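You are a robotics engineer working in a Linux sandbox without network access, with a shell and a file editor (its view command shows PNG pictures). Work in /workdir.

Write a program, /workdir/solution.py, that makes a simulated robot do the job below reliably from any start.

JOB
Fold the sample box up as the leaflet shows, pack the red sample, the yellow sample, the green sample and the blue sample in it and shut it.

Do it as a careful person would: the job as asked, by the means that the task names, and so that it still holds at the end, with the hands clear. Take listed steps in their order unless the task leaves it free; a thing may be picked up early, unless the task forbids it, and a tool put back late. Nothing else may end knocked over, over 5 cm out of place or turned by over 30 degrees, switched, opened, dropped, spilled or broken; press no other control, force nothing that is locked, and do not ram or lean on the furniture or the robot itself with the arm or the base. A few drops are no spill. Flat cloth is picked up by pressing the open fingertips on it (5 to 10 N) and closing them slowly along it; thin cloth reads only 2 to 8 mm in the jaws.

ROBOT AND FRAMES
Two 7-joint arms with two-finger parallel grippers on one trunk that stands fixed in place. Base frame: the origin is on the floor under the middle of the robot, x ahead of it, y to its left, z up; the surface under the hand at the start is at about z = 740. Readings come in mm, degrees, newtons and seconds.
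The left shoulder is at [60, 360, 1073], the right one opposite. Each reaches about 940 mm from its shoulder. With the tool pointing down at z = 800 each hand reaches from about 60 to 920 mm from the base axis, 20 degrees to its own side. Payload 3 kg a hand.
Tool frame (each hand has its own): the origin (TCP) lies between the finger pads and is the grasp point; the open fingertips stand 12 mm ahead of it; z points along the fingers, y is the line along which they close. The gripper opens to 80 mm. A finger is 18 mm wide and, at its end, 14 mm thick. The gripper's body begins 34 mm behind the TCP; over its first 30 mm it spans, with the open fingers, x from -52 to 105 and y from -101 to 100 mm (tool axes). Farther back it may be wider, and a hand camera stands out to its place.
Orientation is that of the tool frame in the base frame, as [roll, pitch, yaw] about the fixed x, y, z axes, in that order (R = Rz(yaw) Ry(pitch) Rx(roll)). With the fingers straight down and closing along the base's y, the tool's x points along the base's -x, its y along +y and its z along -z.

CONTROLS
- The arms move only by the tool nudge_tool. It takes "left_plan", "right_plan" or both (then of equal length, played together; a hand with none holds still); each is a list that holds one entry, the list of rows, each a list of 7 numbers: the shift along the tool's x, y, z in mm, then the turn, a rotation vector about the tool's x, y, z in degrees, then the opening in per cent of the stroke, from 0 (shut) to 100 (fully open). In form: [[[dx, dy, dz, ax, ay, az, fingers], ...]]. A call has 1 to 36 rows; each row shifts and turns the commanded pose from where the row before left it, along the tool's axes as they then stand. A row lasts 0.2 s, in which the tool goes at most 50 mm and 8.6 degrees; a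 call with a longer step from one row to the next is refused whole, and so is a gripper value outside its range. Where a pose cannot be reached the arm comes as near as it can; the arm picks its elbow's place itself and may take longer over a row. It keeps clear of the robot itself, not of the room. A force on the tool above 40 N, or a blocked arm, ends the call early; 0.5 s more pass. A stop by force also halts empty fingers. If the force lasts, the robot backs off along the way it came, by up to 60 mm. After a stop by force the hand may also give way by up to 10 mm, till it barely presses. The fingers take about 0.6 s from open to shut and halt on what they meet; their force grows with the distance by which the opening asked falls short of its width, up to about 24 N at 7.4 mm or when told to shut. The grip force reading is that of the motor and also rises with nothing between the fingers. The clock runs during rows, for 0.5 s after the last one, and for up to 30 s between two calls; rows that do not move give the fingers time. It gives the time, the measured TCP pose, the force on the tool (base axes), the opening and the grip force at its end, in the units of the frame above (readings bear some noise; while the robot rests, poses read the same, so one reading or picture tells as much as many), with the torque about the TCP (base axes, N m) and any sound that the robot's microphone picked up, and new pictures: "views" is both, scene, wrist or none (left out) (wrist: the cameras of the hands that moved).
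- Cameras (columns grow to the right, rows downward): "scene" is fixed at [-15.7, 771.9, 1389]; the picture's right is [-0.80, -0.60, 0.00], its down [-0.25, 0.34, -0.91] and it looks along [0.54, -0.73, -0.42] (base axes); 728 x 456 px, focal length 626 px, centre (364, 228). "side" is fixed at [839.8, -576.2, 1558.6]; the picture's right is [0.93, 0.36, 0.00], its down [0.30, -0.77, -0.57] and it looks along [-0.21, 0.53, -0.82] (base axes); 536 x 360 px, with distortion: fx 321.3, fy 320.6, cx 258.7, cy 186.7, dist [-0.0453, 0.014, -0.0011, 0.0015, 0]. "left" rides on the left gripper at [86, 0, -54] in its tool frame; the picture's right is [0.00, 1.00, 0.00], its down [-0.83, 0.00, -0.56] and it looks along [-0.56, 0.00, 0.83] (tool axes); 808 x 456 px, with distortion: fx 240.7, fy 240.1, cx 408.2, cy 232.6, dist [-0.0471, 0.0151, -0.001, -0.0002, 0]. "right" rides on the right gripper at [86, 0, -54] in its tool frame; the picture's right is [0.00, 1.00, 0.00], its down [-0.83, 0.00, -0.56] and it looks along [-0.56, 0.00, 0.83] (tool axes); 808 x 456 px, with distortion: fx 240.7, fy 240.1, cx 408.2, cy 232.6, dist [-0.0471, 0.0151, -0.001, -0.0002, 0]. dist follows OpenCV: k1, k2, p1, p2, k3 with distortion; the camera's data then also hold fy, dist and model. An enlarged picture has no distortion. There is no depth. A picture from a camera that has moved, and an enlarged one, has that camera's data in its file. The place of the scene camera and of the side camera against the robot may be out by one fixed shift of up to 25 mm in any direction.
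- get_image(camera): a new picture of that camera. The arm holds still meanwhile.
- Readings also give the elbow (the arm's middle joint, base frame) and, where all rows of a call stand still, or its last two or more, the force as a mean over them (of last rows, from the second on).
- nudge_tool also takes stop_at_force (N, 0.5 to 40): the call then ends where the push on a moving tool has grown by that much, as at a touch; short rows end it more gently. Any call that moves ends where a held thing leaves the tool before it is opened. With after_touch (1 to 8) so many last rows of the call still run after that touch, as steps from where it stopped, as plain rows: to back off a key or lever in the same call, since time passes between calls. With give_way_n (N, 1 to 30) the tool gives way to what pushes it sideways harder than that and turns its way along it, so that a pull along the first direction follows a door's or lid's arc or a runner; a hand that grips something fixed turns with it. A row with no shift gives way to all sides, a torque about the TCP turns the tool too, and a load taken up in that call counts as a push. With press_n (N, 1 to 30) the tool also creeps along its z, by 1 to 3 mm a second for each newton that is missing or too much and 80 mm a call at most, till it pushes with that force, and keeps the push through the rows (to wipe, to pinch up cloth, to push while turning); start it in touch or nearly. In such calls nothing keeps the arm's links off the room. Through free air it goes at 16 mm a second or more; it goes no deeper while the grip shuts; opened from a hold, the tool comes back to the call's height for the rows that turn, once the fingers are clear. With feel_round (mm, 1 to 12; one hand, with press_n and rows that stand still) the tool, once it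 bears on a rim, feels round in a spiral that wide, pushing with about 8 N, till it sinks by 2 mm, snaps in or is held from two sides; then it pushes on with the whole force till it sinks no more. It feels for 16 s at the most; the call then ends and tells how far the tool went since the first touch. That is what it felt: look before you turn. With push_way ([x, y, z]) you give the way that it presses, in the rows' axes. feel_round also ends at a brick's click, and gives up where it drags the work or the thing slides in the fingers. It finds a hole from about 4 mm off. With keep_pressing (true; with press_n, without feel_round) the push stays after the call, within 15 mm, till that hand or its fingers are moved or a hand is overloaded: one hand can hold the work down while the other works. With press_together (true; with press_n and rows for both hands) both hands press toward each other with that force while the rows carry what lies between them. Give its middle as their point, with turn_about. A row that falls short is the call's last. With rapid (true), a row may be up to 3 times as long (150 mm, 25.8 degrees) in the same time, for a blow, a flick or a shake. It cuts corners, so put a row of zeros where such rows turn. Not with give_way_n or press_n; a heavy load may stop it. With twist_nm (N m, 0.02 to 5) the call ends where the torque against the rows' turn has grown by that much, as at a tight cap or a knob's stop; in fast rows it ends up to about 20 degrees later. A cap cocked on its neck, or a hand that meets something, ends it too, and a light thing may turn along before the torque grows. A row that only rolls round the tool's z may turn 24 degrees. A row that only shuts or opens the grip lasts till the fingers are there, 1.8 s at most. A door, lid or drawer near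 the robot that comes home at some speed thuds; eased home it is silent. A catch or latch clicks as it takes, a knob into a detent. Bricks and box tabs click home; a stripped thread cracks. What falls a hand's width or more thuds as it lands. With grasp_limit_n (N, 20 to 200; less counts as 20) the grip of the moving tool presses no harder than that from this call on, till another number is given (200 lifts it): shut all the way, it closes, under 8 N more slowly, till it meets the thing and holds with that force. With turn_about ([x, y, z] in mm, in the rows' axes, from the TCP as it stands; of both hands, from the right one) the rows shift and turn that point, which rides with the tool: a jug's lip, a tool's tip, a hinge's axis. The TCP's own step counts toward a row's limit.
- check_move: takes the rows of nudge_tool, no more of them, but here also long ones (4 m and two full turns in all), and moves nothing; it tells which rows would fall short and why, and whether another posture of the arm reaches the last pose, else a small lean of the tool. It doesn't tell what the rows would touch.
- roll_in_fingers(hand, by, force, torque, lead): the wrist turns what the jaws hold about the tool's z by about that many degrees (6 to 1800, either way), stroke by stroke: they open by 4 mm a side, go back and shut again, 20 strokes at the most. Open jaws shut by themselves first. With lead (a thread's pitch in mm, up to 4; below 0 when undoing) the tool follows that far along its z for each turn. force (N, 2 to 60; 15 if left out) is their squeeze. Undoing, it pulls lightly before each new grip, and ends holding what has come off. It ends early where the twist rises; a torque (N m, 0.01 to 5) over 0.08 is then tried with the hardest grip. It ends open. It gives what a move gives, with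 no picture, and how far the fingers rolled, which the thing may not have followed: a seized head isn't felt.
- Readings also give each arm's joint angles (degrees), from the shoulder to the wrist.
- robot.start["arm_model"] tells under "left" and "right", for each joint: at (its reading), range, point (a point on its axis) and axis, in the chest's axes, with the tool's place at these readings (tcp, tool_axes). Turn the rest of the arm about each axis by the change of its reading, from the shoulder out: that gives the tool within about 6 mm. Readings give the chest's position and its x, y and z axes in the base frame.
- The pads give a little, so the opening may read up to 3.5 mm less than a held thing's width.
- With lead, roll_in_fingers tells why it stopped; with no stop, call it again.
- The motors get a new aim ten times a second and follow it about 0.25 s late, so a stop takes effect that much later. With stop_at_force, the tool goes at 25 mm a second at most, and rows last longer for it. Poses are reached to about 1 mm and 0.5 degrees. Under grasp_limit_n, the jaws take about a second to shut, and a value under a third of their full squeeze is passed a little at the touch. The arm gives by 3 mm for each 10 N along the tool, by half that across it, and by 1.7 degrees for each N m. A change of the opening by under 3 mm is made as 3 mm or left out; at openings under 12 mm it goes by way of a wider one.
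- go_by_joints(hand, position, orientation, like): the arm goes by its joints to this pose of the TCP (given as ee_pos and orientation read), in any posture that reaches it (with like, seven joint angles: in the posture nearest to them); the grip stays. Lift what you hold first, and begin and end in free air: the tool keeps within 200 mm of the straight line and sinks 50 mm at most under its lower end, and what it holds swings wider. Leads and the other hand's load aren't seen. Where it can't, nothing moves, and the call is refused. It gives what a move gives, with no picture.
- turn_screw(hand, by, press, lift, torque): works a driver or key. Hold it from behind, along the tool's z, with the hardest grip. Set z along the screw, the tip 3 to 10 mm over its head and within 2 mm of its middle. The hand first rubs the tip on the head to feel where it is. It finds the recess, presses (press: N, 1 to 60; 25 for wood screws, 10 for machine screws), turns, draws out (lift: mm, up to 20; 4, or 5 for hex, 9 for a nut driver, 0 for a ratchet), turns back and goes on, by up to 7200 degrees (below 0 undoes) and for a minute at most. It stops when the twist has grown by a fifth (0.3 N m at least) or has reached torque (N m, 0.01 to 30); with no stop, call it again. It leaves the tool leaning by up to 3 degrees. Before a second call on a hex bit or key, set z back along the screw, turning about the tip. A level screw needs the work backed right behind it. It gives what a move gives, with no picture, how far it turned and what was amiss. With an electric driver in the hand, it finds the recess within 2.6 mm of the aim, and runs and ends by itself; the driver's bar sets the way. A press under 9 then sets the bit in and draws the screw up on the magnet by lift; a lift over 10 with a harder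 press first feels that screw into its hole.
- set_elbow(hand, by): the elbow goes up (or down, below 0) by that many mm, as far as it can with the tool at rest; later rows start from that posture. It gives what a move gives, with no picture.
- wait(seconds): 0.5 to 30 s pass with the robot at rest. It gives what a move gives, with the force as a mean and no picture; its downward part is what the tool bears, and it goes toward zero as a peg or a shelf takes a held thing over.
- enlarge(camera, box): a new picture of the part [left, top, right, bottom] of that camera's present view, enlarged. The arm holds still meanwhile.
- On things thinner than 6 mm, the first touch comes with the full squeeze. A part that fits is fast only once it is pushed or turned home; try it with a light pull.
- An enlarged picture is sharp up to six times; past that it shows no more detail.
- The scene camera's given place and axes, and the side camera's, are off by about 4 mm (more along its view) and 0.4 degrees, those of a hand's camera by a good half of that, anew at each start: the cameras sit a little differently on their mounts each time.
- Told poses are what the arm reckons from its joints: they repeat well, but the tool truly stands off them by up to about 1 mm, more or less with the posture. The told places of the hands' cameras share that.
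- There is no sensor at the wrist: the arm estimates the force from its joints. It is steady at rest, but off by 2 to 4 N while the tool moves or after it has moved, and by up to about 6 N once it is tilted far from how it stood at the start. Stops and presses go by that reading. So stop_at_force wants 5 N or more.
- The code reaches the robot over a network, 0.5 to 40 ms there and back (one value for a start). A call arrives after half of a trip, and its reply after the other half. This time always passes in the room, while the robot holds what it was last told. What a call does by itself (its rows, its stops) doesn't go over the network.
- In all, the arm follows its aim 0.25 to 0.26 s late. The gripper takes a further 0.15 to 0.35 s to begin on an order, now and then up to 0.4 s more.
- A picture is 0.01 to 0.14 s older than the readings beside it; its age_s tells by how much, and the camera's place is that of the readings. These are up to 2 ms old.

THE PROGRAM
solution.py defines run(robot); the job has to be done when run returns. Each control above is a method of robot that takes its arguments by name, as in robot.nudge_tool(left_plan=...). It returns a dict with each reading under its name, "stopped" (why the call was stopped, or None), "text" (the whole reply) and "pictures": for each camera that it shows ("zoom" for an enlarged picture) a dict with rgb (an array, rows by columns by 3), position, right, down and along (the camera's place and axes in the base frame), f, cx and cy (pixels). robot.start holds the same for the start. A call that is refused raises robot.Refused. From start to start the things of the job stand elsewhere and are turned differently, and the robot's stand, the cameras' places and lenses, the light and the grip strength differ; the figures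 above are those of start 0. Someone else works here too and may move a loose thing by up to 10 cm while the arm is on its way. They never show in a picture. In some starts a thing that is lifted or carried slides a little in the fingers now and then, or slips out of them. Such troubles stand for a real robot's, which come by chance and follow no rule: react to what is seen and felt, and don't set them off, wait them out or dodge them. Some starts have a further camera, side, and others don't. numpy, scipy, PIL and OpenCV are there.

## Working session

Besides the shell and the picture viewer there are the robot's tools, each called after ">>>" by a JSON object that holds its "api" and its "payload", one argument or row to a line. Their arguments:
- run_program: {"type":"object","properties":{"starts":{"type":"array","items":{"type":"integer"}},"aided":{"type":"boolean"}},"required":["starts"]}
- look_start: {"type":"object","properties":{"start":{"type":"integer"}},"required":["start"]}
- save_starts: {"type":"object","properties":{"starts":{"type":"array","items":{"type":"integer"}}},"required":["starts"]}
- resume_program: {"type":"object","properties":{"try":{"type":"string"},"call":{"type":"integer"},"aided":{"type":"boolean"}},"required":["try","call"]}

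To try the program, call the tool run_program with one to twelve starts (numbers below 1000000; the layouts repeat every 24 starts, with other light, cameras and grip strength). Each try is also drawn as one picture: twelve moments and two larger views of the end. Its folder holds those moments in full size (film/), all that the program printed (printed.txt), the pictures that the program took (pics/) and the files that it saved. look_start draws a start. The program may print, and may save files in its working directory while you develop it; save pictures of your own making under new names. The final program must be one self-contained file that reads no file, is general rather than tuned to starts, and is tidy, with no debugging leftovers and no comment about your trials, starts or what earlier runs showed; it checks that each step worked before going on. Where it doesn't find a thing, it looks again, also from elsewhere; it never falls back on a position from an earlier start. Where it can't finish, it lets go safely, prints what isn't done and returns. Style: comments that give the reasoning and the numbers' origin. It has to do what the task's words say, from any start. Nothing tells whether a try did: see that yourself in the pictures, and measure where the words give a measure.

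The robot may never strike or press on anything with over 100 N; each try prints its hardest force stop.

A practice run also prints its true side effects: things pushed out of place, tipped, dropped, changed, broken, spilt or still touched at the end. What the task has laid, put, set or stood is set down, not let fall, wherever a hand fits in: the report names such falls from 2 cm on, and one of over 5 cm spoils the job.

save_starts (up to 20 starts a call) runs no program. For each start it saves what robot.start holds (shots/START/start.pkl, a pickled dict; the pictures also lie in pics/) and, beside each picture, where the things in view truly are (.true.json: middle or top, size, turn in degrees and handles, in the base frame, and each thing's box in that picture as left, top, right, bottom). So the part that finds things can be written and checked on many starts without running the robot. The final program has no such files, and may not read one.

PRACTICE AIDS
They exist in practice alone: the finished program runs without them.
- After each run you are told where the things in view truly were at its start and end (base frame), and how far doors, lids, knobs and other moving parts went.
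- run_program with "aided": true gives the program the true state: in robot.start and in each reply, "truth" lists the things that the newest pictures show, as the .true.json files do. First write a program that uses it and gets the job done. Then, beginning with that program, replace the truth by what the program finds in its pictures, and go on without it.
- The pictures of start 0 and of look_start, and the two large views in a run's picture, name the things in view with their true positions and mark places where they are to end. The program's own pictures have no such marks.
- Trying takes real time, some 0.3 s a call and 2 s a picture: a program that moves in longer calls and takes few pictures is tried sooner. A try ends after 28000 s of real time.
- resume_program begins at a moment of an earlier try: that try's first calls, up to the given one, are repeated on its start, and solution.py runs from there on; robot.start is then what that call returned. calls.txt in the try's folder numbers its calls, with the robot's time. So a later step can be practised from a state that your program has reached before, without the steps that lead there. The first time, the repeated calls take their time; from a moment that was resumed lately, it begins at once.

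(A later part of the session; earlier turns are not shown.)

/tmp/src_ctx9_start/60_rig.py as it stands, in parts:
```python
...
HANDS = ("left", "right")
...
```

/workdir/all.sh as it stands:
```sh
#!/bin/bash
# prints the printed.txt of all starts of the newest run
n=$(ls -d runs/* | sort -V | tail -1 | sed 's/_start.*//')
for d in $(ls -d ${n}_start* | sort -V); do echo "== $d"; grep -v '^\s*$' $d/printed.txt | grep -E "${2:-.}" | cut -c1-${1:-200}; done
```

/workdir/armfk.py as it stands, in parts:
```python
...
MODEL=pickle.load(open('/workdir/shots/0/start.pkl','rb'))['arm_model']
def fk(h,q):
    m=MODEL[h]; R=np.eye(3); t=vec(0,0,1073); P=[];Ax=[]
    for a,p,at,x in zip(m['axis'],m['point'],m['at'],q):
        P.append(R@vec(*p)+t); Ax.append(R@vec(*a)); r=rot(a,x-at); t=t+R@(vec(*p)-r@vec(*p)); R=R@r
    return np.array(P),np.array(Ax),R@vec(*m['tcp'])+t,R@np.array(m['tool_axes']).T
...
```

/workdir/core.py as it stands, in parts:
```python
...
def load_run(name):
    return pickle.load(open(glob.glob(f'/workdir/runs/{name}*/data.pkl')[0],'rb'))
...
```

```bash
cd /workdir; ./all.sh 190 '^[^>]|>> .*(raise_back|bend|crease|pack|shut|roll|raise_front|lift)'
```

```text
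== runs/072_start2
#28 see red d(2.6,-2.2,-2) tilt0 0s
#28 see yellow d(2.1,-2.4,-0) tilt0 0s
#28 see green d(2.2,-2.2,2) tilt0 0s
#28 see blue d(3.1,-4.6,-2) tilt0 0s
   edge504 ends -680 32
   left cost0 askew0 open50 (596,-91)->(619,7,0)
#35 see yellow d(2.5,-2.8,0) tilt0 0s
#37 see yellow d(1.7,-2.8,-1) tilt0 0s
#47 see yellow d(1.6,-2.2,0) tilt0 0s
    True off [-1.   3.  14.6] 0 tilt 0  |629,-302,1 y16 t0
  #56 TXT ['stopped in row 6 (right hand): the force on the tool passed its limit at 40 N (the readings are from after the stop); the commanded pose is now the measured one']
Stopped at: stopped in row 6 (right hand): the force on the tool passed its limit at 40 N (the readings are from after the stop); the commanded pose is now the measured one. Not done: findin
END 58  |620,-279,1 y16 t0 real=92
== runs/072_start4
   edge548 ends -480 232
#44 look2 ok 656/656 0s d(-0.7,-0.4,0.7) 
#64 look2 ok 668/668 0s d(-0.7,-0.8,-0.2) 
#84 look2 ok 672/672 0s d(-0.4,-1.0,0.4) 
#120 look2 ok 687/687 1s d(-0.7,-0.8,0.0) FS87/87 FFE-17/-16 FBE-16/-16
#120 see green d(-1.9,1.7,-2) tilt0 0s
#120 see blue d(23.6,23.3,2) tilt0 0s
#148 look2 ok 560/563 1s d(-0.6,-0.8,0.2) NS86/86 NFE-18/-13 NBE-13/-13
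#148 see blue d(15.1,15.2,0) tilt0 0s
   hand gap 11 at 161
#172 look2 ok 570/571 1s d(-0.1,-0.8,0.3) NBE82/82
#172 see green d(-2.5,2.6,-3) tilt0 0s
#172 see blue d(19.4,19.3,0) tilt0 0s
   hand gap 11 at 185
#196 look2 ok 540/542 1s d(-0.9,-1.1,0.2) FBE82/81
#196 see green d(-2.8,2.2,-1) tilt0 0s
#196 see blue d(21.9,20.5,0) tilt0 0s
   hand gap -6 at 209
#220 look2 ok 561/565 1s d(-0.2,-0.2,0.3) NFE82/82
#220 see green d(-1.6,2.0,-3) tilt0 0s
#220 see blue d(22.6,22.5,0) tilt0 0s
   hand gap -6 at 233
#244 look2 ok 546/550 1s d(-0.3,-0.2,0.3) FFE83/83
#244 see blue d(17.9,17.6,-1) tilt0 0s
>> #244 lift_inner_wall t=463 real=552
#264 look2 ok 546/549 1s d(-0.4,-0.6,0.3) WT16/17
#264 see green d(-3.0,2.0,-1) tilt0 0s
#264 see blue d(19.8,20.0,0) tilt0 0s
>> #264 raise_front t=504 real=602
   hand gap 5 at 275
#284 look2 ok 544/548 1s d(-0.9,-0.8,0.4) FW39/36 WT27/33 IW5/1
#284 see green d(-1.8,2.3,-3) tilt0 0s
#284 see blue d(21.9,21.0,0) tilt0 0s
>> #284 roll_inner_wall t=546 real=651
  #306 TXT ['stopped in row 4 (left hand): the held thing left the tool; the commanded pose is now the measured one']
#339 look2 ok 455/459 1s d(-0.3,-0.3,-0.1) FW91/90
#339 see blue d(12.5,12.2,-1) tilt0 0s
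  #346 TXT ['heard: click, click']
#353 look2 ok 456/460 0s d(-0.3,-0.6,-0.0) 
#353 see green d(-2.6,0.9,0) tilt0 0s
#353 see blue d(20.2,19.3,0) tilt0 0s
>> #353 raise_back t=685 real=873
   hand gap 9 at 366
#376 look2 ok 382/445 4s d(-1.4,-1.3,0.6) NS86/89 BW21/6 LID8/32
#376 see blue d(4.4,4.2,0) tilt0 0s
>> #376 raise_back t=743 real=960
   hand gap 9 at 389
#399 look2 ok 383/449 5s d(-0.4,-1.5,0.8) NS85/89 BW20/7 LID9/32
#399 see blue d(2.6,3.7,1) tilt0 0s
>> #399 raise_back t=804 real=1046
   hand gap 9 at 412
#422 look2 ok 380/445 5s d(-0.9,-1.0,0.4) NS85/89 BW20/7 LID9/32
#422 see blue d(3.5,3.9,1) tilt0 0s
>> #422 raise_back t=865 real=1139
   hand gap 9 at 435
#445 look2 ok 385/448 4s d(-0.9,-1.8,0.3) NS85/89 BW20/7 LID9/32
#445 see blue d(2.0,2.1,0) tilt0 0s
Stopped at: raising the back wall. Not done: folding the lid, packing the samples, shutting the lid.
END 447 NS89 NBE81 FBE80 WT85 BW7 LID32 FL1 |619,-148,0 y0 t0 real=1235
== runs/072_start6
#28 see green d(-1.7,2.4,1) tilt0 1s
#28 see blue d(-2.1,2.0,-2) tilt0 1s
   edge504 ends -676 36
   left cost0 askew0 open50 (637,-70)->(709,-34,150)
    False off [-124.    11.    15.9] -15 tilt 0  |663,-309,1 y-15 t0
   left cost0 askew0 open38 (586,-22)->(709,-19,300)
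#44 see blue d(-2.7,3.4,-0) tilt0 0s
#46 see blue d(-4.3,5.4,-1) tilt0 0s
    True off [ 1.   0.  14.9] 0 tilt 0  |663,-309,1 y-15 t0
   right cost0 askew0 open50 (533,-81)->(769,-79,330)
#63 see green d(-1.7,1.9,1) tilt0 0s
#65 see green d(-2.4,1.9,3) tilt0 0s
    True off [-2.   2.  14.9] 0 tilt 0  |663,-309,1 y-15 t0
  #77 TXT ['left hand out of reach, approached as far as the arm can: row 13 (row 13: the arm would meet the other arm; short by 24.0 mm and 0.0 degrees)']
Stopped at: the left hand cannot reach its place. Not done: finding the things, folding the tray, folding the lid, packing the samples, shutting the lid.
  #78 TXT ['left hand out of reach, approached as far as the arm can: row 1 (row 1: the arm would meet the other arm; short by 8.0 mm and 0.0 degrees)']
END 79  |663,-309,1 y-15 t0 real=138
== runs/072_start11
#28 see green d(1.9,-1.6,3) tilt0 0s
   edge552 ends -480 232
   left cost1 askew0 open50 (682,185)->(817,147,330)
    True off [-1.  -1.  14.5] 0 tilt 0  |699,-31,0 y-14 t0
#63 look2 ok 694/694 0s d(1.0,0.3,-0.4) 
#83 look2 ok 692/692 0s d(0.9,0.7,-0.0) 
#103 look2 ok 694/694 0s d(0.6,0.8,0.2) 
#139 look2 ok 703/703 1s d(1.2,1.0,0.1) FS88/89 FFE-21/-21 FBE-21/-21
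#139 see red d(2.7,2.8,3) tilt0 0s
#139 see green d(5.4,1.5,5) tilt0 0s
#139 see blue d(4.3,1.1,4) tilt0 0s
#167 look2 ok 605/605 1s d(1.2,0.8,-0.1) NS88/88 NFE-18/-19 NBE-20/-19
#167 see red d(2.4,2.2,3) tilt0 0s
#167 see yellow d(3.3,-0.4,2) tilt0 0s
#167 see green d(9.2,0.3,0) tilt0 0s
#167 see blue d(4.6,2.7,6) tilt0 0s
#191 look2 ok 588/589 1s d(0.9,1.1,-0.1) NBE82/81
#191 see red NONE
#191 see green d(5.0,0.9,6) tilt0 0s
#191 see blue d(4.5,-0.4,1) tilt0 0s
   hand gap 12 at 204
#215 look2 ok 570/570 1s d(1.2,1.1,-0.0) FBE83/82
#215 see red NONE
#215 see green d(7.2,1.6,3) tilt0 0s
#215 see blue d(4.5,2.9,6) tilt0 0s
   hand gap -6 at 228
#239 look2 ok 560/561 1s d(0.7,0.2,-0.1) NFE80/80
#239 see red NONE
#239 see green d(4.6,-0.5,5) tilt0 0s
#239 see blue d(3.2,-0.0,4) tilt0 0s
   hand gap -5 at 252
#263 look2 ok 542/544 1s d(0.6,1.3,-0.0) FFE82/81
#263 see red NONE
#263 see yellow d(2.1,-1.3,2) tilt0 0s
#263 see green d(4.6,0.8,5) tilt0 0s
#263 see blue d(3.6,0.8,5) tilt0 0s
>> #263 lift_inner_wall t=492 real=583
#283 look2 ok 537/541 1s d(1.5,0.8,-0.1) WT11/13
#283 see red d(2.5,2.1,3) tilt0 0s
#283 see green d(6.1,1.8,6) tilt0 0s
#283 see blue d(4.5,1.8,7) tilt0 0s
>> #283 lift_inner_wall t=531 real=630
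#303 look2 ok 549/551 1s d(1.4,0.9,-0.2) WT43/41
#303 see red NONE
#303 see green d(3.8,0.4,5) tilt0 0s
#303 see blue d(3.7,1.4,3) tilt0 0s
>> #303 raise_front t=572 real=681
  #314 TXT ['the left forearm leant on something, up to 8 N']
  #316 TXT ['the left forearm leant on something, up to 5 N']
   hand gap 4 at 314
#323 look2 ok 534/544 1s d(0.9,0.8,-0.4) FW6/3 WT26/41 IW4/0
#323 see red NONE
#323 see yellow d(2.4,-1.6,-1) tilt0 0s
#323 see green d(7.1,-0.3,3) tilt0 0s
#323 see blue d(3.9,0.6,5) tilt0 0s
>> #323 raise_front t=615 real=732
   hand gap 4 at 334
#343 look2 ok 496/553 1s d(0.8,0.8,0.2) FW20/21 WT24/42
#343 see red NONE
#343 see green d(3.5,0.8,6) tilt0 0s
#343 see blue d(3.6,1.0,4) tilt0 0s
>> #343 raise_front t=659 real=779
   hand gap 4 at 354
#363 look2 ok 465/548 1s d(0.7,1.0,0.0) FW55/37 WT24/42
#363 see red NONE
#363 see yellow d(2.5,-0.6,1) tilt0 0s
#363 see green d(5.9,0.1,3) tilt0 0s
#363 see blue d(3.8,0.8,4) tilt0 0s
>> #363 roll_inner_wall t=702 real=824
#371 look1 ok 104/156 2s d(1.6,14.2,0.4) FW54/37 WT23/42
  #379 TXT ['stopped in row 3 (left hand): the force on the tool passed its limit at 40 N (the readings are from after the stop); the commanded pose is now the measured one']
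rolling the inner wall in: stopped in row 3 (left hand): the force on the tool passed its limit at 40 N (the readings are from after the stop); the commanded pose is now the measured one
#387 look2 ok 365/465 4s d(0.6,1.0,-0.1) NS84/88 NFE80/88 FW62/37 WT23/56
#387 see red d(2.4,1.4,3) tilt0 0s
#387 see green d(6.0,1.2,5) tilt0 0s
#387 see blue d(3.8,1.5,5) tilt0 0s
>> #387 roll_inner_wall t=748 real=878
#395 look1 ok 98/133 1s d(2.6,20.4,0.1) NFE81/88 FW62/37 WT26/56
  #432 TXT ['stopped in row 4 (left hand): the force on the tool passed its limit at 48 N (the readings are from after the stop); the commanded pose is now the measured one']
rolling the inner wall in: stopped in row 4 (left hand): the force on the tool passed its limit at 48 N (the readings are from after the stop); the commanded pose is now the measured one
#440 look2 ok 335/409 1s d(1.6,0.8,-0.5) NS88/75 NFE81/93 FFE89/94 FW95/11 WT26/155 IW4/24
#440 see red NONE
#440 see green d(8.6,-0.9,-2) tilt0 0s
#440 see blue d(4.1,0.6,4) tilt0 0s
#454 look2 ok 393/482 0s d(0.9,0.9,-0.4) NS87/75 NFE81/93 FW87/11 WT87/155 IW92/24
#454 see red NONE
#454 see yellow d(2.8,-0.7,0) tilt0 0s
#454 see green d(9.4,-1.5,-3) tilt0 0s
#454 see blue d(4.0,0.4,3) tilt0 0s
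#468 look2 ok 395/490 0s d(0.8,0.9,-0.3) NS87/75 NFE81/93 FW86/11 WT87/155 IW92/24
#468 see red NONE
#468 see green d(8.1,-0.4,-2) tilt0 0s
#468 see blue d(4.0,1.1,4) tilt0 0s
#472 look1 ok 91/134 0s d(3.2,-2.4,-0.0) NS87/75 NFE81/93 FW86/11 WT87/155 IW92/24
#482 look2 ok 394/491 0s d(0.9,0.9,-0.4) NS86/75 NFE81/93 FW87/11 WT87/155 IW92/24
#482 see red NONE
#482 see yellow d(2.3,-1.6,-1) tilt0 0s
#482 see green d(8.1,-1.0,0) tilt0 0s
#482 see blue d(3.3,-0.5,1) tilt0 0s
#496 look2 ok 396/492 0s d(1.1,0.6,-0.4) NS86/75 NFE81/93 FW87/11 WT87/155 IW92/24
#496 see red NONE
#496 see yellow d(2.8,-2.2,-1) tilt0 0s
#496 see green d(8.3,-2.2,-3) tilt0 0s
#496 see blue d(4.2,-1.7,2) tilt0 0s
Stopped at: locking the front wall. Not done: folding the tray, folding the lid, packing the samples, shutting the lid.
END 498 NS75 FS75 NFE93 NBE81 FBE82 |632,-189,1 y1 t0 real=1128
== runs/072_start13
#28 see green d(4.1,2.6,-1) tilt0 0s
   edge548 ends -676 36
   right cost0 askew0 open50 (631,-22)->(633,11,0)
    True off [ 1.   0.  14.7] 0 tilt 0  |686,-272,1 y-11 t0
  #49 TXT ['left hand out of reach, approached as far as the arm can: row 9 (row 9: the arm would meet the other arm; short by 12.0 mm and 0.0 degrees)']
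Stopped at: the left hand cannot reach its place. Not done: finding the things, folding the tray, folding the lid, packing the samples, shutting the lid.
END 51  |686,-272,1 y-11 t0 real=82
== runs/072_start16
#28 see yellow d(2.5,-2.9,-1) tilt0 0s
#28 see green d(1.9,-2.4,-1) tilt0 0s
#28 see blue d(1.8,-2.5,-3) tilt0 0s
   edge504 ends -580 132
#44 look2 ok 666/667 0s d(-0.1,-1.4,0.3) 
#64 look2 ok 680/680 0s d(0.0,-1.3,-0.4) 
#100 look2 ok 693/696 1s d(-0.4,-2.0,0.2) FS86/87 FFE-17/-16 FBE-16/-16
#100 see red NONE
#100 see yellow d(4.1,-1.5,-5) tilt0 0s
#100 see green d(2.8,9.3,-3) tilt0 0s
#100 see blue d(3.7,-1.5,1) tilt0 0s
#128 look2 ok 609/610 1s d(0.7,-1.7,-0.3) NS91/91 NFE-32/-32 NBE-32/-32
#128 see red NONE
#128 see yellow d(4.0,-1.3,-6) tilt0 0s
#128 see green d(1.9,12.3,0) tilt0 0s
#128 see blue d(3.5,-2.3,1) tilt0 0s
   hand gap 12 at 141
#152 look2 ok 602/605 1s d(0.2,-1.2,-0.2) NBE82/80
#152 see yellow d(2.8,-2.9,-3) tilt0 0s
#152 see green d(2.9,14.0,-2) tilt0 0s
#152 see blue d(3.4,-1.3,1) tilt0 0s
   hand gap 12 at 165
#176 look2 ok 576/583 1s d(0.6,-1.7,-0.3) FBE82/81
#176 see red NONE
#176 see yellow d(5.7,1.0,-9) tilt0 0s
#176 see green NONE
#176 see blue d(4.0,-0.9,1) tilt0 0s
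   hand gap -6 at 189
#200 look2 ok 557/563 1s d(-0.2,-1.6,-0.2) NFE81/81
#200 see red d(0.6,-3.5,1) tilt0 0s
#200 see yellow d(5.0,0.2,-7) tilt0 0s
#200 see green NONE
#200 see blue d(3.8,-1.6,1) tilt0 0s
   hand gap -6 at 213
#224 look2 ok 536/539 1s d(0.8,-1.7,-0.3) FFE82/82
#224 see red NONE
#224 see yellow d(3.4,-1.3,-6) tilt0 0s
#224 see green d(1.5,17.1,2) tilt0 0s
#224 see blue d(3.8,-1.4,1) tilt0 0s
>> #224 lift_inner_wall t=426 real=517
#244 look2 ok 542/548 1s d(0.1,-1.6,-0.4) WT18/17
#244 see red NONE
#244 see yellow d(6.3,0.9,-4) tilt0 0s
#244 see green d(0.4,15.1,0) tilt0 0s
#244 see blue d(3.6,-0.9,1) tilt0 0s
>> #244 raise_front t=466 real=564
   hand gap 5 at 255
#264 look2 ok 532/542 1s d(0.3,-1.9,-0.3) FW39/37 WT27/32 IW5/1
#264 see red d(1.0,-2.9,1) tilt0 0s
#264 see yellow d(5.8,1.2,-7) tilt0 0s
#264 see green NONE
#264 see blue d(3.3,-1.3,0) tilt0 0s
>> #264 roll_inner_wall t=508 real=617
#303 look2 ok 449/455 1s d(0.8,-2.0,-0.1) FW91/90
#303 see yellow d(4.3,-0.9,-6) tilt0 0s
#303 see green NONE
#303 see blue d(3.2,-2.5,1) tilt0 0s
  #310 TXT ['heard: click, click']
#317 look2 ok 452/456 0s d(0.4,-1.9,-0.3) 
#317 see red d(1.4,-3.2,1) tilt0 0s
#317 see yellow d(4.5,-0.5,-4) tilt0 0s
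#317 see green NONE
#317 see blue d(3.8,-1.2,0) tilt0 0s
>> #317 raise_back t=604 real=754
   hand gap 9 at 330
#340 look2 ok 386/444 4s d(0.3,-2.1,0.1) BW17/3 LID8/31
#340 see yellow d(2.8,-3.5,-2) tilt0 0s
#340 see green d(1.7,-2.0,-3) tilt0 0s
#340 see blue d(3.5,0.1,-2) tilt0 0s
>> #340 raise_back t=662 real=841
   hand gap 9 at 353
#363 look2 ok 382/440 4s d(0.4,-2.5,-0.2) BW18/4 LID8/32
#363 see yellow d(3.2,-3.2,-1) tilt0 0s
#363 see green d(1.8,-2.2,-2) tilt0 0s
#363 see blue d(3.3,-1.5,-0) tilt0 0s
>> #363 raise_back t=722 real=930
   hand gap 9 at 376
#386 look2 ok 374/447 4s d(-0.1,-2.5,-0.3) NS86/90 BW18/4 LID8/32
#386 see yellow d(2.9,-2.5,-1) tilt0 0s
#386 see blue d(3.4,-1.4,-0) tilt0 0s
>> #386 raise_back t=783 real=1018
   hand gap 9 at 399
#409 look2 ok 381/445 5s d(-0.4,-2.5,-0.0) NS87/90 NBE84/80 BW18/4 LID8/32
#409 see yellow d(3.7,-1.5,-3) tilt0 0s
#409 see blue d(3.3,-1.9,1) tilt0 0s
Stopped at: raising the back wall. Not done: folding the lid, packing the samples, shutting the lid.
END 411 NS90 FS90 NBE80 FBE81 WT85 BW4 LID32 FL1 |594,-249,0 y0 t0 real=1112
```

```bash
cd /workdir; python3 calls.py 072_start4 353 372; echo; grep -n "raise_back" -A4 runs/069_start0/printed.txt | head -20; grep -E "look2" runs/069_start0/printed.txt | cut -c1-150 | head -30; cat calls.py; ls runs | tail -20
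```

```text
354 nudge l(-99,334,259) F(-0,2,0) w0 r(21,-285,241) F(-1,1,0) w60 
355 nudge l(-20,70,109) F(-0,2,-0) w40 r(22,-285,240) F(0,1,-1) w60 
357 nudge l(-19,71,54) F(-1,2,1) w40 r(22,-284,240) F(-0,1,-1) w60 
358 nudge l(-20,71,39) F(-2,2,1) w40 r(22,-284,240) F(-0,1,-2) w60 
359 nudge l(-20,70,39) F(-2,2,0) w10 r(22,-284,240) F(-0,1,-1) w60 
360 nudge l(-31,74,39) F(-0,1,0) w10 r(22,-285,240) F(-0,1,-1) w60 
361 nudge l(-31,74,39) F(-0,2,0) w10 r(-0,-283,240) F(0,-1,-0) w60 
362 nudge l(-30,84,39) F(-2,1,-0) w10 r(-0,-283,240) F(0,-1,-1) w60 
363 nudge l(-30,84,39) F(-2,0,-0) w10 r(0,-278,114) F(0,0,-0) w60 
364 nudge l(-30,84,39) F(-2,1,-1) w10 r(-1,-220,132) F(-1,-0,-2) w60 
365 nudge l(-30,74,39) F(-2,3,6) w10 r(-1,-220,132) F(0,-1,-2) w60 
366 nudge l(-30,73,39) F(-0,1,4) w10 r(5,-27,222) F(-1,-2,-1) w60 
367 wait l(-30,73,39) F(-1,2,6) w10 r(5,-27,222) F(-1,-1,-1) w60 
368 nudge l(-30,74,39) F(-1,2,5) w10 r(-1,-244,255) F(-0,-2,-0) w60 
369 nudge l(-30,74,39) F(-0,1,-1) w50 r(-1,-244,255) F(-0,-2,-0) w60 
370 nudge l(-31,74,109) F(-1,1,1) w50 r(-1,-244,255) F(-1,-2,0) w60 
371 nudge l(-31,73,149) F(0,3,-0) w50 r(-1,-244,255) F(-0,-1,-0) w60 
372 nudge l(-101,336,259) F(-0,1,0) w50 r(-1,-243,255) F(-1,-0,-0) w60 

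39:>> #338 raise_back t=617 real=714
40-   hand gap 9 at 351
41-#361 look2 ok 405/421 4s d(-1.0,1.2,0.1) FBE80/85 BW39/39 LID10/11
42->> #361 bend_in_air[('wing', 1)] t=674 real=808
43-#382 look2 ok 408/432 5s d(-0.9,1.3,-0.0) NS86/90 FBE80/85 BW38/39 LID10/8 FWG58/52
#44 look2 ok 690/690 0s d(-1.5,0.6,-0.3) 
#80 look2 ok 706/708 1s d(-1.9,0.4,-0.1) FS87/88 FFE-20/-19 FBE-19/-19
#108 look2 ok 577/586 1s d(-1.7,0.6,-0.4) NS87/87 NFE4/-15 NBE-16/-15
#132 look2 ok 560/579 1s d(-1.5,0.3,-0.2) NFE5/-15 NBE84/83
#156 look2 ok 538/559 1s d(-1.3,0.2,-0.2) NFE5/-15 FBE81/81
#176 look2 ok 565/585 1s d(-2.2,0.7,-0.5) NFE-8/-11
#200 look2 ok 563/578 1s d(-1.6,0.4,-0.5) NFE82/82
#224 look2 ok 539/550 1s d(-1.4,0.4,-0.5) FFE81/80
#242 look2 ok 538/554 1s d(-1.3,1.1,-0.4) WT-0/-0
#262 look2 ok 540/553 1s d(-1.9,0.3,0.3) WT22/20
#282 look2 ok 502/541 1s d(-1.0,0.6,0.3) FW41/39 WT26/30
#324 look2 ok 434/455 1s d(-1.3,0.4,-0.4) FW91/90
#338 look2 ok 435/455 0s d(-1.1,0.5,-0.4) 
#361 look2 ok 405/421 4s d(-1.0,1.2,0.1) FBE80/85 BW39/39 LID10/11
#382 look2 ok 408/432 5s d(-0.9,1.3,-0.0) NS86/90 FBE80/85 BW38/39 LID10/8 FWG58/52
#403 look2 ok 419/444 4s d(-0.7,0.8,-0.5) FBE81/85 BW38/39 LID10/8 NW51/51 FWG56/52
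#424 look2 ok 417/442 4s d(-1.5,0.4,-0.4) NS86/90 BW5/5 LID5/6 FL57/54
#446 look2 ok 422/443 1s d(-1.0,0.5,-0.3) FL55/54
#468 look2 ok 418/439 1s d(-1.0,0.4,-0.4) FL58/54
#490 look2 ok 420/438 1s d(-1.1,0.2,-0.5) FL58/54
import sys; from core import *
D=load_run(sys.argv[1]); a,b=int(sys.argv[2]),int(sys.argv[3]); hs=[h for h in HANDS if len(sys.argv)<5 or h[0] in sys.argv[4]]
for n,name,r,_ in D['extra']['calls']:
    if a<=n<=b:
        L=[l for l in D['looks'] if l['n']<=n and l['fit']][-1]; box=Box(L['fit']); f=lambda v:','.join(f'{x:.0f}' for x in v)
        print(n,name[:5],*[f"{h[0]}({f(box.from_base(r[h+'_ee_pos']))}) F({f(vec(*r[h+'_ft_force'])@box.axes)}) w{r[h+'_width']:.0f}" for h in hs],(r['stopped'] or '')[:60])
062_start30
063_start0
064_start0
065_start0
066_start0
067_start0
068_start0
068_start11
068_start2
069_start0
069_start11
069_start2
070_start0
071_start0
072_start11
072_start13
072_start16
072_start2
072_start4
072_start6
```

View /workdir/runs/072_start4/film.png

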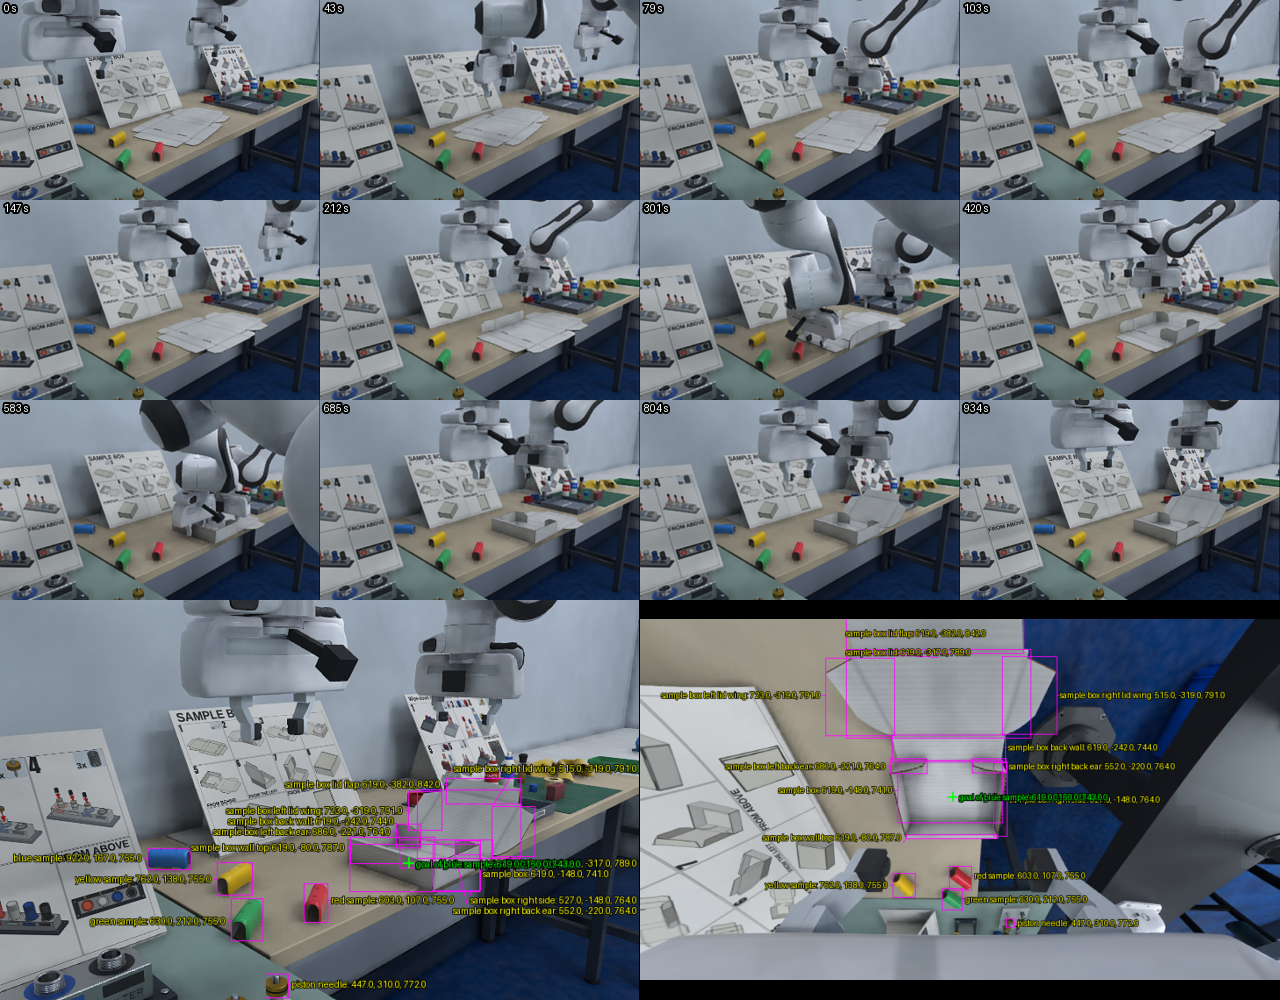

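```bash
cd /workdir; python3 calls.py 072_start2 47 58; echo; python3 calls.py 072_start13 44 51; echo;  python3 calls.py 072_start11 263 323 | grep -v get_i; sed -n 50,60p runs/072_start2/calls.txt | cut -c1-400
```

```text
48 nudge l(72,308,151) F(1,2,1) w80 r(-229,-107,280) F(-1,1,-0) w80 
49 nudge l(-17,353,261) F(2,-0,1) w80 r(-229,-107,280) F(0,1,1) w80 
50 nudge l(-17,352,261) F(0,1,-0) w80 r(-1,1,110) F(-0,1,1) w80 
52 nudge l(-17,352,260) F(2,1,0) w80 r(-1,1,55) F(-1,2,0) w80 
53 nudge l(-17,352,260) F(1,0,0) w80 r(0,1,18) F(-0,2,-0) w80 
54 nudge l(-17,352,260) F(1,0,1) w80 r(1,0,15) F(-4,2,9) w80 
55 nudge l(-17,352,260) F(1,1,0) w80 r(1,0,15) F(-1,3,10) w80 
56 nudge l(-17,352,260) F(1,1,0) w80 r(-4,27,15) F(-1,1,1) w80 stopped in row 6 (right hand): the force on the tool passed 
57 nudge l(-17,352,396) F(1,1,-0) w80 r(-3,27,149) F(-0,-0,-0) w80 
58 nudge l(-17,411,396) F(0,-0,-0) w80 r(-4,-32,150) F(0,1,-1) w80 

44 nudge l(-377,683,280) F(-0,-1,1) w80 r(-104,267,21) F(0,-1,1) w32 
45 nudge l(-377,683,280) F(-0,-1,0) w80 r(-104,267,110) F(-0,1,1) w32 
46 nudge l(-377,683,280) F(-0,-1,0) w80 r(-104,267,110) F(-1,2,0) w80 
48 nudge l(-377,683,280) F(-0,-1,0) w80 r(-104,267,110) F(-1,2,0) w80 
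49 nudge l(-267,411,267) F(1,-1,1) w80 r(-104,267,110) F(-1,2,1) w80 
50 nudge l(-268,411,307) F(1,-0,-0) w80 r(-105,267,150) F(0,0,0) w80 
51 nudge l(-268,471,308) F(2,-1,0) w80 r(-105,207,151) F(1,1,-1) w80 

264 nudge l(-2,184,108) F(2,1,-1) w0 r(-20,-50,190) F(-1,-1,1) w80 
265 nudge l(-2,184,110) F(2,0,0) w0 r(0,-150,110) F(-0,0,1) w80 
267 nudge l(-4,184,110) F(2,0,0) w0 r(1,-150,56) F(-1,-0,-1) w80 
268 nudge l(-4,184,110) F(2,1,0) w0 r(1,-150,17) F(1,1,0) w80 
269 nudge l(-4,184,110) F(2,0,0) w0 r(1,-150,15) F(-6,-2,22) w80 
270 nudge l(-4,184,110) F(2,0,0) w0 r(1,-150,15) F(-8,-2,27) w80 
272 nudge l(-2,184,56) F(2,1,0) w0 r(-1,-150,15) F(-9,-2,28) w80 
273 nudge l(-2,184,12) F(-4,2,4) w0 r(-1,-150,15) F(-8,-2,26) w80 
274 nudge l(-1,179,12) F(-5,13,5) w0 r(-1,-150,15) F(-7,-2,26) w80 
275 nudge l(0,160,54) F(1,10,4) w0 r(0,-151,15) F(-6,-3,26) w80 
276 nudge l(-2,216,68) F(1,0,-1) w0 r(0,-151,15) F(-6,-3,26) w80 
277 nudge l(-1,216,67) F(1,2,-1) w0 r(-2,-149,111) F(-0,-1,0) w80 
278 nudge l(-1,216,150) F(1,1,-1) w0 r(-2,-150,110) F(-0,-0,1) w80 
279 nudge l(-105,329,260) F(1,0,-1) w0 r(-1,-150,110) F(-0,1,0) w80 
280 nudge l(-105,329,260) F(1,2,-1) w0 r(-21,-50,191) F(2,0,0) w80 
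282 nudge l(-105,329,260) F(1,2,-1) w0 r(-21,-50,191) F(0,0,1) w80 
284 nudge l(-1,184,111) F(0,1,-2) w0 r(-20,-50,191) F(1,-0,1) w80 
285 nudge l(-0,184,111) F(-0,1,-2) w0 r(-0,-150,111) F(0,1,-1) w80 
287 nudge l(-1,184,111) F(-0,2,-2) w0 r(-0,-150,56) F(-0,0,1) w80 
288 nudge l(-1,184,111) F(-0,1,-2) w0 r(0,-151,18) F(0,1,0) w80 
289 nudge l(-2,184,112) F(0,1,-2) w0 r(1,-151,15) F(-5,-1,21) w80 
290 nudge l(-2,184,112) F(0,1,-2) w0 r(1,-151,14) F(-7,-2,26) w80 
292 nudge l(-1,185,56) F(-0,2,1) w0 r(-2,-150,14) F(-7,-1,26) w80 
293 nudge l(-1,184,12) F(-0,2,1) w0 r(-2,-150,14) F(-7,-1,25) w80 
294 nudge l(-1,178,12) F(-2,11,4) w0 r(-2,-150,14) F(-7,-2,25) w80 
295 nudge l(-0,125,55) F(2,4,2) w0 r(-2,-150,15) F(-7,-2,25) w80 
296 nudge l(-1,184,68) F(0,-0,1) w0 r(-2,-150,15) F(-7,-2,25) w80 
297 nudge l(-0,184,68) F(1,1,1) w0 r(-3,-149,111) F(-0,1,1) w80 
298 nudge l(0,185,150) F(1,2,-2) w0 r(-2,-149,110) F(1,1,1) w80 
299 nudge l(-106,329,260) F(-0,2,-0) w0 r(-3,-149,110) F(1,0,-0) w80 
300 nudge l(-107,329,260) F(1,1,-0) w0 r(-20,-49,190) F(-0,-0,0) w80 
302 nudge l(-107,329,260) F(1,0,0) w0 r(-20,-49,190) F(0,-0,-1) w80 
304 nudge l(-1,187,111) F(1,2,-0) w0 r(-18,-51,190) F(-0,1,-0) w80 
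305 nudge l(-1,187,111) F(0,1,1) w0 r(1,-52,110) F(-2,-0,0) w80 
307 nudge l(-1,186,111) F(1,-0,1) w0 r(1,-52,56) F(-0,0,1) w80 
308 nudge l(-1,186,111) F(1,-0,0) w0 r(-1,-52,17) F(-1,1,1) w80 
309 nudge l(-2,186,111) F(1,-0,0) w0 r(0,-52,15) F(-8,-0,20) w80 
310 nudge l(-2,186,111) F(1,0,0) w0 r(0,-52,15) F(-11,-1,27) w80 
312 nudge l(-2,187,55) F(1,0,0) w0 r(-2,-50,15) F(-9,-0,26) w80 
313 nudge l(-1,186,15) F(1,-0,1) w0 r(-2,-50,15) F(-9,-0,26) w80 
314 nudge l(-0,90,86) F(0,1,-0) w38 r(-1,-50,15) F(-6,2,26) w80 
315 wait l(-0,90,86) F(0,2,0) w38 r(-1,-50,15) F(-5,1,26) w80 
316 nudge l(-2,181,92) F(-1,1,-0) w38 r(-1,-50,16) F(-6,-0,25) w80 
317 nudge l(-1,181,91) F(1,2,-1) w38 r(-3,-49,110) F(0,1,1) w80 
318 nudge l(-1,181,149) F(1,1,-1) w38 r(-3,-49,110) F(1,0,1) w80 
319 nudge l(-110,328,258) F(0,-0,-1) w38 r(-3,-50,109) F(0,0,-0) w80 
320 nudge l(-109,329,259) F(0,1,0) w38 r(-20,-49,190) F(0,2,0) w80 
322 nudge l(-109,329,259) F(0,1,0) w38 r(-20,-50,190) F(0,2,2) w80 
50 76.1 s nudge_tool
51 79.8 s nudge_tool
52 79.8 s get_image
53 81.2 s nudge_tool
54 83.3 s nudge_tool
55 84.8 s nudge_tool
56 85.7 s nudge_tool
57 87.3 s nudge_tool
58 89.8 s nudge_tool
59 91.1 s nudge_tool
```

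```bash
cd /workdir; cat guard.py armfk.py core.py ed.py; python3 guard.py 072 | cut -c1-260
```

```text
import sys; sys.path.insert(0,'/workdir')
from armfk import *
def parts(h,r):
    P,A_,t,R=fk(h,r[h+'_joint angles']); w=P[4]; z=R[:,2]; f=unit(P[3]-w); s=1 if h=='right' else -1
    return (w+s*85*A_[5],w+s*75*A_[5]+130*f),[(w,t-207*z),(t-110*z,t-260*z),(t-65*z-70*R[:,1],t-65*z+70*R[:,1])],np.linalg.norm(w-SHOULDER[h])
def gd(r):
    a,b=parts('left',r),parts('right',r)
    return min(segd(*x[0],*s)-(10 if i==2 else 0) for x,y in((a,b),(b,a)) for i,s in enumerate(y[1])),a[2],b[2]
n=sys.argv[1] if len(sys.argv)>1 else sorted(glob.glob('/workdir/runs/*'))[-1].split('/')[-1][:3]
for d in sorted(glob.glob(f'/workdir/runs/{n}*/data.pkl')):
    D=pickle.load(open(d,'rb')); P=sorted(D['points']); C=D['extra']['calls']; out=[]
    for a,b in zip(P,P[1:]+[9999]):
        c=[(gd(r),r) for n_,_,r,_ in C if a<n_<=b]
        if not c: continue
        g=np.array([x[0] for x in c]); s=''
        if g[:,0].min()<125: s+=f' guard{g[:,0].min():.0f}'
        for i,h in ((1,'L'),(2,'R')):
            if g[:,i].max()>700: s+=f' {h}far{g[:,i].max():.0f}'
            if g[:,i].min()<310: s+=f' {h}near{g[:,i].min():.0f}'
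        for h in HANDS:
            q=np.array([r[h+'_joint angles'] for _,r in c]); R=np.array(MODEL[h]['range']); m=np.minimum(q-R[:,0],R[:,1]-q).min(0)
            for j in np.where(m<6)[0]: s+=f' {h[0]}J{j+1}:{m[j]:.0f}'
        f=max(np.linalg.norm(r[h+'_ft_force']) for _,r in c for h in HANDS)
        if f>30: s+=f' F{f:.0f}'
        if s: out.append(f"{D['points'][a][0]}{s}")
    print(d.split('/')[-2],'; '.join(out))
from core import *
MODEL=pickle.load(open('/workdir/shots/0/start.pkl','rb'))['arm_model']
def fk(h,q):
    m=MODEL[h]; R=np.eye(3); t=vec(0,0,1073); P=[];Ax=[]
    for a,p,at,x in zip(m['axis'],m['point'],m['at'],q):
        P.append(R@vec(*p)+t); Ax.append(R@vec(*a)); r=rot(a,x-at); t=t+R@(vec(*p)-r@vec(*p)); R=R@r
    return np.array(P),np.array(Ax),R@vec(*m['tcp'])+t,R@np.array(m['tool_axes']).T
def segd(a,b,c,d):
    s=np.linspace(0,1,30)[:,None]; return np.linalg.norm((a+(b-a)*s)[:,None]-(c+(d-c)*s)[None],axis=2).min()
import glob
_src=''.join(open(f).read()+'\n\n' for f in sorted(glob.glob('/workdir/src/[0-8]*.py')))
open('/tmp/core_all.py','w').write(_src)
exec(compile(_src,'/tmp/core_all.py','exec'))
np.set_printoptions(precision=2,suppress=True,linewidth=200)
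def hand_of(r,h): return (vec(*r[h+'_ee_pos']),Rotation.from_euler('xyz',r[h+'_orientation'],degrees=True).as_matrix(),r[h+'_width'])
def overlay(view,box,path,scale=2,pale=False):
    im=view.rgb[...,::-1].copy() if not pale else cv2.cvtColor(np.clip(view.pale*200,0,255).astype(np.uint8),cv2.COLOR_GRAY2BGR)
    im=cv2.resize(im,None,fx=scale,fy=scale,interpolation=cv2.INTER_CUBIC)
    e=Edges(view,box); f=e.found()
    for p,ok in zip(e.pixels,f): cv2.circle(im,tuple(int(x) for x in ((p+.5)*scale-.5)*16),20,(0,200,0) if ok else (0,0,255),-1,cv2.LINE_AA,4)
    if path: cv2.imwrite(path,im)
    return im

import pickle,json
def start_views(st):
    r=pickle.load(open(f'/workdir/shots/{st}/start.pkl','rb'))
    return [View(r['pictures'][h],np.zeros(8),hand_of(r,h),hand_of(r,o)) for h,o in (('right','left'),('left','right'))],r
def start_truth(st):
    T={}
    for f in glob.glob(f'/workdir/shots/{st}/pics/*.true.json'):
        j=json.load(open(f)); j=j if isinstance(j,list) else j.get('things',j)
        for t in j: T[t['name']]=t
    return T

def load_run(name):
    return pickle.load(open(glob.glob(f'/workdir/runs/{name}*/data.pkl')[0],'rb'))
def unpack(d):
    rgb=cv2.imdecode(d['png'],1); a=d['told_axes']
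    pic=dict(rgb=rgb,position=d['told_eye'],right=a[:,0],down=a[:,1],along=a[:,2],f=d['focal'][0],fy=d['focal'][1],cx=d['centre'][0],cy=d['centre'][1],dist=d['dist'])
    return View(pic,d['mount'].copy(),*d['handposes'])
def map_picture(heights,samples={},zoom=2):
    im=cv2.applyColorMap(np.clip(heights*.85,0,255).astype(np.uint8),cv2.COLORMAP_TURBO); im[heights==0]=255
    im=cv2.resize(im,None,fx=zoom,fy=zoom,interpolation=0)
    for k,s in samples.items():
        s=s if isinstance(s,Sample) else Sample(*s)
        q=((s.to_base([(-36,-12,0),(36,-12,0),(36,12,0),(-36,12,0)])[:,:2]-GRID[0,0])/CELL*zoom)[:,::-1].round().astype(np.int32)
        cv2.fillConvexPoly(im,q,dict(red=(0,0,255),yellow=(0,200,200),green=(0,160,0),blue=(255,0,0))[k])
    return im[::-1,::-1].copy()
def sub(f,a,b,many=False):
    f='/workdir/src/'+[x for x in __import__('os').listdir('/workdir/src') if x.startswith(f)][0] if f[:2].isdigit() else f
    s=open(f).read(); assert s.count(a)>=1,(f,a); assert many or s.count(a)==1,(f,a,s.count(a)); open(f,'w').write(s.replace(a,b))
def fn(f,name,new):
    import re,os
    f='/workdir/src/'+[x for x in os.listdir('/workdir/src') if x.startswith(f)][0]
    s=open(f).read(); m=re.search(r'^( *)def '+name+r'\(',s,re.M); ind=m.group(1)
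    e=re.search(r'\n\n+(?=^ {0,%d}\S)'%len(ind),s[m.end():],re.M); end=m.end()+e.start() if e else len(s.rstrip('\n'))
    open(f,'w').write(s[:m.start()]+new.strip('\n')+s[end:])
072_start11 roll_inner_wall F34; roll_inner_wall guard123
072_start13 slide_blank guard75
072_start16 raise_side[1] guard119; raise_side[-1] Rnear297; raise_front guard119; roll_inner_wall guard116 Lfar702
072_start2 
072_start4 
072_start6 slide_blank guard57
```

```bash
cd /workdir; cat > /tmp/a.py <<'E'
import sys; sys.path.insert(0,'/workdir')
from armfk import *
def show(run,ns):
    D=load_run(run)
    for n,name,r,_ in D['extra']['calls']:
        if n in ns:
            for h in HANDS:
                P,A,t,R=fk(h,r[h+'_joint angles'])
                print(run,n,h[0],np.round(r[h+'_joint angles']),'elbow',np.round(P[3]),'wrist',np.round(P[4]),'tcp',np.round(t))
show('072_start11',(313,314,316,334,354)); show('072_start4',(274,));show('072_start16',(254,))
E
python3 /tmp/a.py; ls runs/072_start11/film | head -20; grep -n "leant" -r runs/*/printed.txt | cut -c1-160 | tail
```

```text
072_start11 313 l [-116.  -55.  142.   97.   46.   44.    4.] elbow [ 236.  115. 1199.] wrist [540.  37. 962.] tcp [628.  32. 755.]
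072_start11 313 r [-13.  42.  26. 116. -26.  26. -59.] elbow [ 328. -386. 1258.] wrist [ 552. -270.  957.] tcp [ 628. -206.  755.]
072_start11 314 l [-112.  -56.  139.   85.   40.   55.   17.] elbow [ 221.  106. 1200.] wrist [ 543.  -42. 1032.] tcp [629. -66. 826.]
072_start11 314 r [-13.  42.  26. 116. -26.  26. -60.] elbow [ 328. -386. 1258.] wrist [ 553. -269.  957.] tcp [ 629. -205.  756.]
072_start11 316 l [-112.  -48.  137.  100.   41.   50.    7.] elbow [ 215.  126. 1240.] wrist [ 540.   35. 1039.] tcp [628.  26. 832.]
072_start11 316 r [-13.  42.  26. 116. -26.  26. -60.] elbow [ 328. -386. 1258.] wrist [ 553. -269.  957.] tcp [ 629. -205.  756.]
072_start11 334 l [-112.  -56.  139.   85.   41.   55.   16.] elbow [ 221.  106. 1200.] wrist [ 544.  -42. 1032.] tcp [629. -66. 826.]
072_start11 334 r [-14.  43.  26. 116. -27.  27. -60.] elbow [ 329. -389. 1256.] wrist [ 554. -270.  956.] tcp [ 631. -205.  755.]
072_start11 354 l [-112.  -56.  139.   84.   41.   56.   16.] elbow [ 222.  106. 1200.] wrist [ 545.  -41. 1033.] tcp [630. -66. 826.]
072_start11 354 r [-13.  43.  26. 115. -26.  27. -60.] elbow [ 330. -387. 1255.] wrist [ 556. -268.  957.] tcp [ 633. -204.  756.]
072_start4 274 l [ -3.  54.  36.  98. -44.  43.  57.] elbow [ 357.  327. 1204.] wrist [577. 108. 963.] tcp [627.  36. 756.]
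072_start4 274 r [-13.  42.  26. 116. -26.  27. -61.] elbow [ 328. -386. 1257.] wrist [ 553. -268.  958.] tcp [ 630. -204.  756.]
072_start16 254 l [ 14.  56.  29.  88. -34.  45.  58.] elbow [ 344.  248. 1189.] wrist [555.   7. 963.] tcp [603. -67. 756.]
072_start16 254 r [-15.  36.  17. 125. -12.  21. -79.] elbow [ 306. -399. 1284.] wrist [ 520. -344.  960.] tcp [ 607. -307.  755.]
00_0s.png
01_34s.png
02_73s.png
03_106s.png
04_158s.png
05_233s.png
06_332s.png
07_458s.png
08_627s.png
09_736s.png
10_863s.png
11_970s.png
runs/072_start11/printed.txt:56:  #314 TXT ['the left forearm leant on something, up to 8 N']
runs/072_start11/printed.txt:57:  #316 TXT ['the left forearm leant on something, up to 5 N']
```

```bash
cd /workdir; cat > /tmp/a.py <<'E'
import sys; sys.path.insert(0,'/workdir')
from armfk import *
def hist(run,h,a,b):
    D=load_run(run); last=None
    for n,name,r,_ in D['extra']['calls']:
        q=np.array(r[h+'_joint angles'])
        if a<=n<=b and (last is None or abs(q-last)[:3].max()>10):
            print(run,n,h[0],np.round(q),'tcp',np.round(r[h+'_ee_pos']),'ori',np.round(r[h+'_orientation']),'elbow',np.round(r[h+'_elbow'])); last=q
hist('072_start11','left',0,140)
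for run in ('072_start4','072_start16','071_start0','069_start0','069_start2','072_start6','072_start13'):
    D=load_run(run)
    for h in HANDS:
        q=np.array([r[h+'_joint angles'] for n,name,r,_ in D['extra']['calls']]); print(run,h[0],q.min(0).round(),q.max(0).round())
print(MODEL['left']['range'],MODEL['right']['range'])
E
python3 /tmp/a.py
```

```text
072_start11 1 l [ 10.   0.  13. 121.  -0.  58.  23.] tcp [ 559.  149. 1050.] ori [ 180.   -0. -180.] elbow [ 138.  328. 1389.]
072_start11 23 l [ 11.  28.  10. 103.  -6.  49.  10.] tcp [671. 133. 921.] ori [-180.    0.  165.] elbow [ 272.  303. 1315.]
072_start11 25 l [ -15.   34.   40.  102.  -27.   54. -158.] tcp [671. 133. 921.] ori [180.   0. -15.] elbow [ 297.  367. 1298.]
072_start11 27 l [ -1.  30.  24. 103. -15.  51. -75.] tcp [671. 133. 922.] ori [-180.    0.   76.] elbow [ 283.  331. 1310.]
072_start11 36 l [  2.  41.  17. 103. -18.  39. -58.] tcp [682. 167. 806.] ori [180.  -0.  94.] elbow [ 325.  329. 1261.]
072_start11 41 l [  -5.   65.   35.   62.  -36.   63. -180.] tcp [801. 156. 821.] ori [180.   0. -30.] elbow [ 378.  341. 1145.]
072_start11 49 l [-15. -10.  22. 141.   5.  48.   4.] tcp [ 518.  297. 1000.] ori [-180.    0. -180.] elbow [  87.  335. 1397.]
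072_start11 70 l [  3.  48.  36.  90. -33.  53. -50.] tcp [647. -14. 850.] ori [-180.    0.   80.] elbow [ 337.  295. 1233.]
072_start11 79 l [-13.  -6.  34. 135.   4.  49.  19.] tcp [ 517.  178. 1000.] ori [ 180.    0. -180.] elbow [ 106.  323. 1394.]
072_start11 90 l [  2.  45.  37.  96. -34.  51. -39.] tcp [623. -11. 850.] ori [180.  -0.  88.] elbow [ 329.  302. 1249.]
072_start11 94 l [  5.  56.  33.  92. -40.  44. -36.] tcp [623. -11. 755.] ori [-180.    0.   88.] elbow [ 355.  290. 1194.]
072_start11 97 l [  1.  45.  38.  97. -34.  50. -36.] tcp [619. -11. 850.] ori [-180.    0.   90.] elbow [ 328.  305. 1252.]
072_start11 99 l [-17.  -5.  38. 135.   5.  50.  18.] tcp [ 518.  180. 1000.] ori [-180.   -0. -180.] elbow [ 110.  322. 1394.]
072_start11 106 l [  6.  52.  39.  89. -38.  53. -34.] tcp [620. -57. 830.] ori [180.   0.  89.] elbow [ 342.  280. 1217.]
072_start11 135 l [-22.  -6.  43. 135.   5.  50.  18.] tcp [519. 180. 999.] ori [-180.    0. -180.] elbow [ 108.  319. 1393.]
072_start4 l [ -52.  -12.   10.   75.  -48.   28. -117.] [ 21.  66.  73. 137.  15.  60.  61.]
072_start4 r [ -70.  -11.    1.   77.  -40.    4. -163.] [ 12.  61.  77. 153.  27.  67.  79.]
072_start16 l [ -14.   -6.    4.   52.  -40.   28. -133.] [ 32.  74.  48. 136.   2.  66.  60.]
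072_start16 r [ -47.   -9.    2.   87.  -31.    4. -150.] [ 11.  56.  36. 159.  44.  75.  66.]
071_start0 l [ -67.  -25.   24.   51.  -69.   19. -102.] [ 23.  82.  94. 150.  13.  76.  80.]
071_start0 r [ -68.  -36.    6.   86.  -47.   14. -152.] [ 14.  56.  61. 156.  85.  72.  79.]
069_start0 l [ -33.  -10.    8.   38.  -45.   27. -133.] [ 33.  83.  59. 133.   9.  76.  62.]
069_start0 r [ -78.  -18.    3.   76.  -40.    1. -208.] [ 10.  56.  70. 158.  83.  87.  62.]
069_start2 l [ -29.   -8.    2.   61.  -46.   30. -159.] [ 42.  72.  59. 131.   8.  64.  69.]
069_start2 r [ -26.  -23.   -2.   87.  -15.    5. -188.] [  9.  53.  27. 159.  44.  57.  42.]
072_start6 l [ -71.  -30.   42.   61.  -72.   55. -163.] [ 16.  73. 100. 149.  33.  81.  51.]
072_start6 r [ -22.  -23.   -9.   63.  -18.   23. -158.] [ 27.  65.  23. 150.   9.  59.  48.]
072_start13 l [ -18.  -22.    1.   64.  -32.   50. -138.] [ 32.  53.  38. 150.   6.  75.  34.]
072_start13 r [ -23.   -6.   -1.   93.  -20.   32. -156.] [ 30.  49.  28. 135.   0.  57.  36.]
[[-164.0, 164.0], [-99.0, 99.0], [-164.0, 164.0], [6.0, 174.0], [-164.0, 164.0], [-33.0, 179.0], [-209.0, 119.0]] [[-164.0, 164.0], [-99.0, 99.0], [-164.0, 164.0], [6.0, 174.0], [-164.0, 164.0], [-33.0, 179.0], [-209.0, 119.0]]
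```

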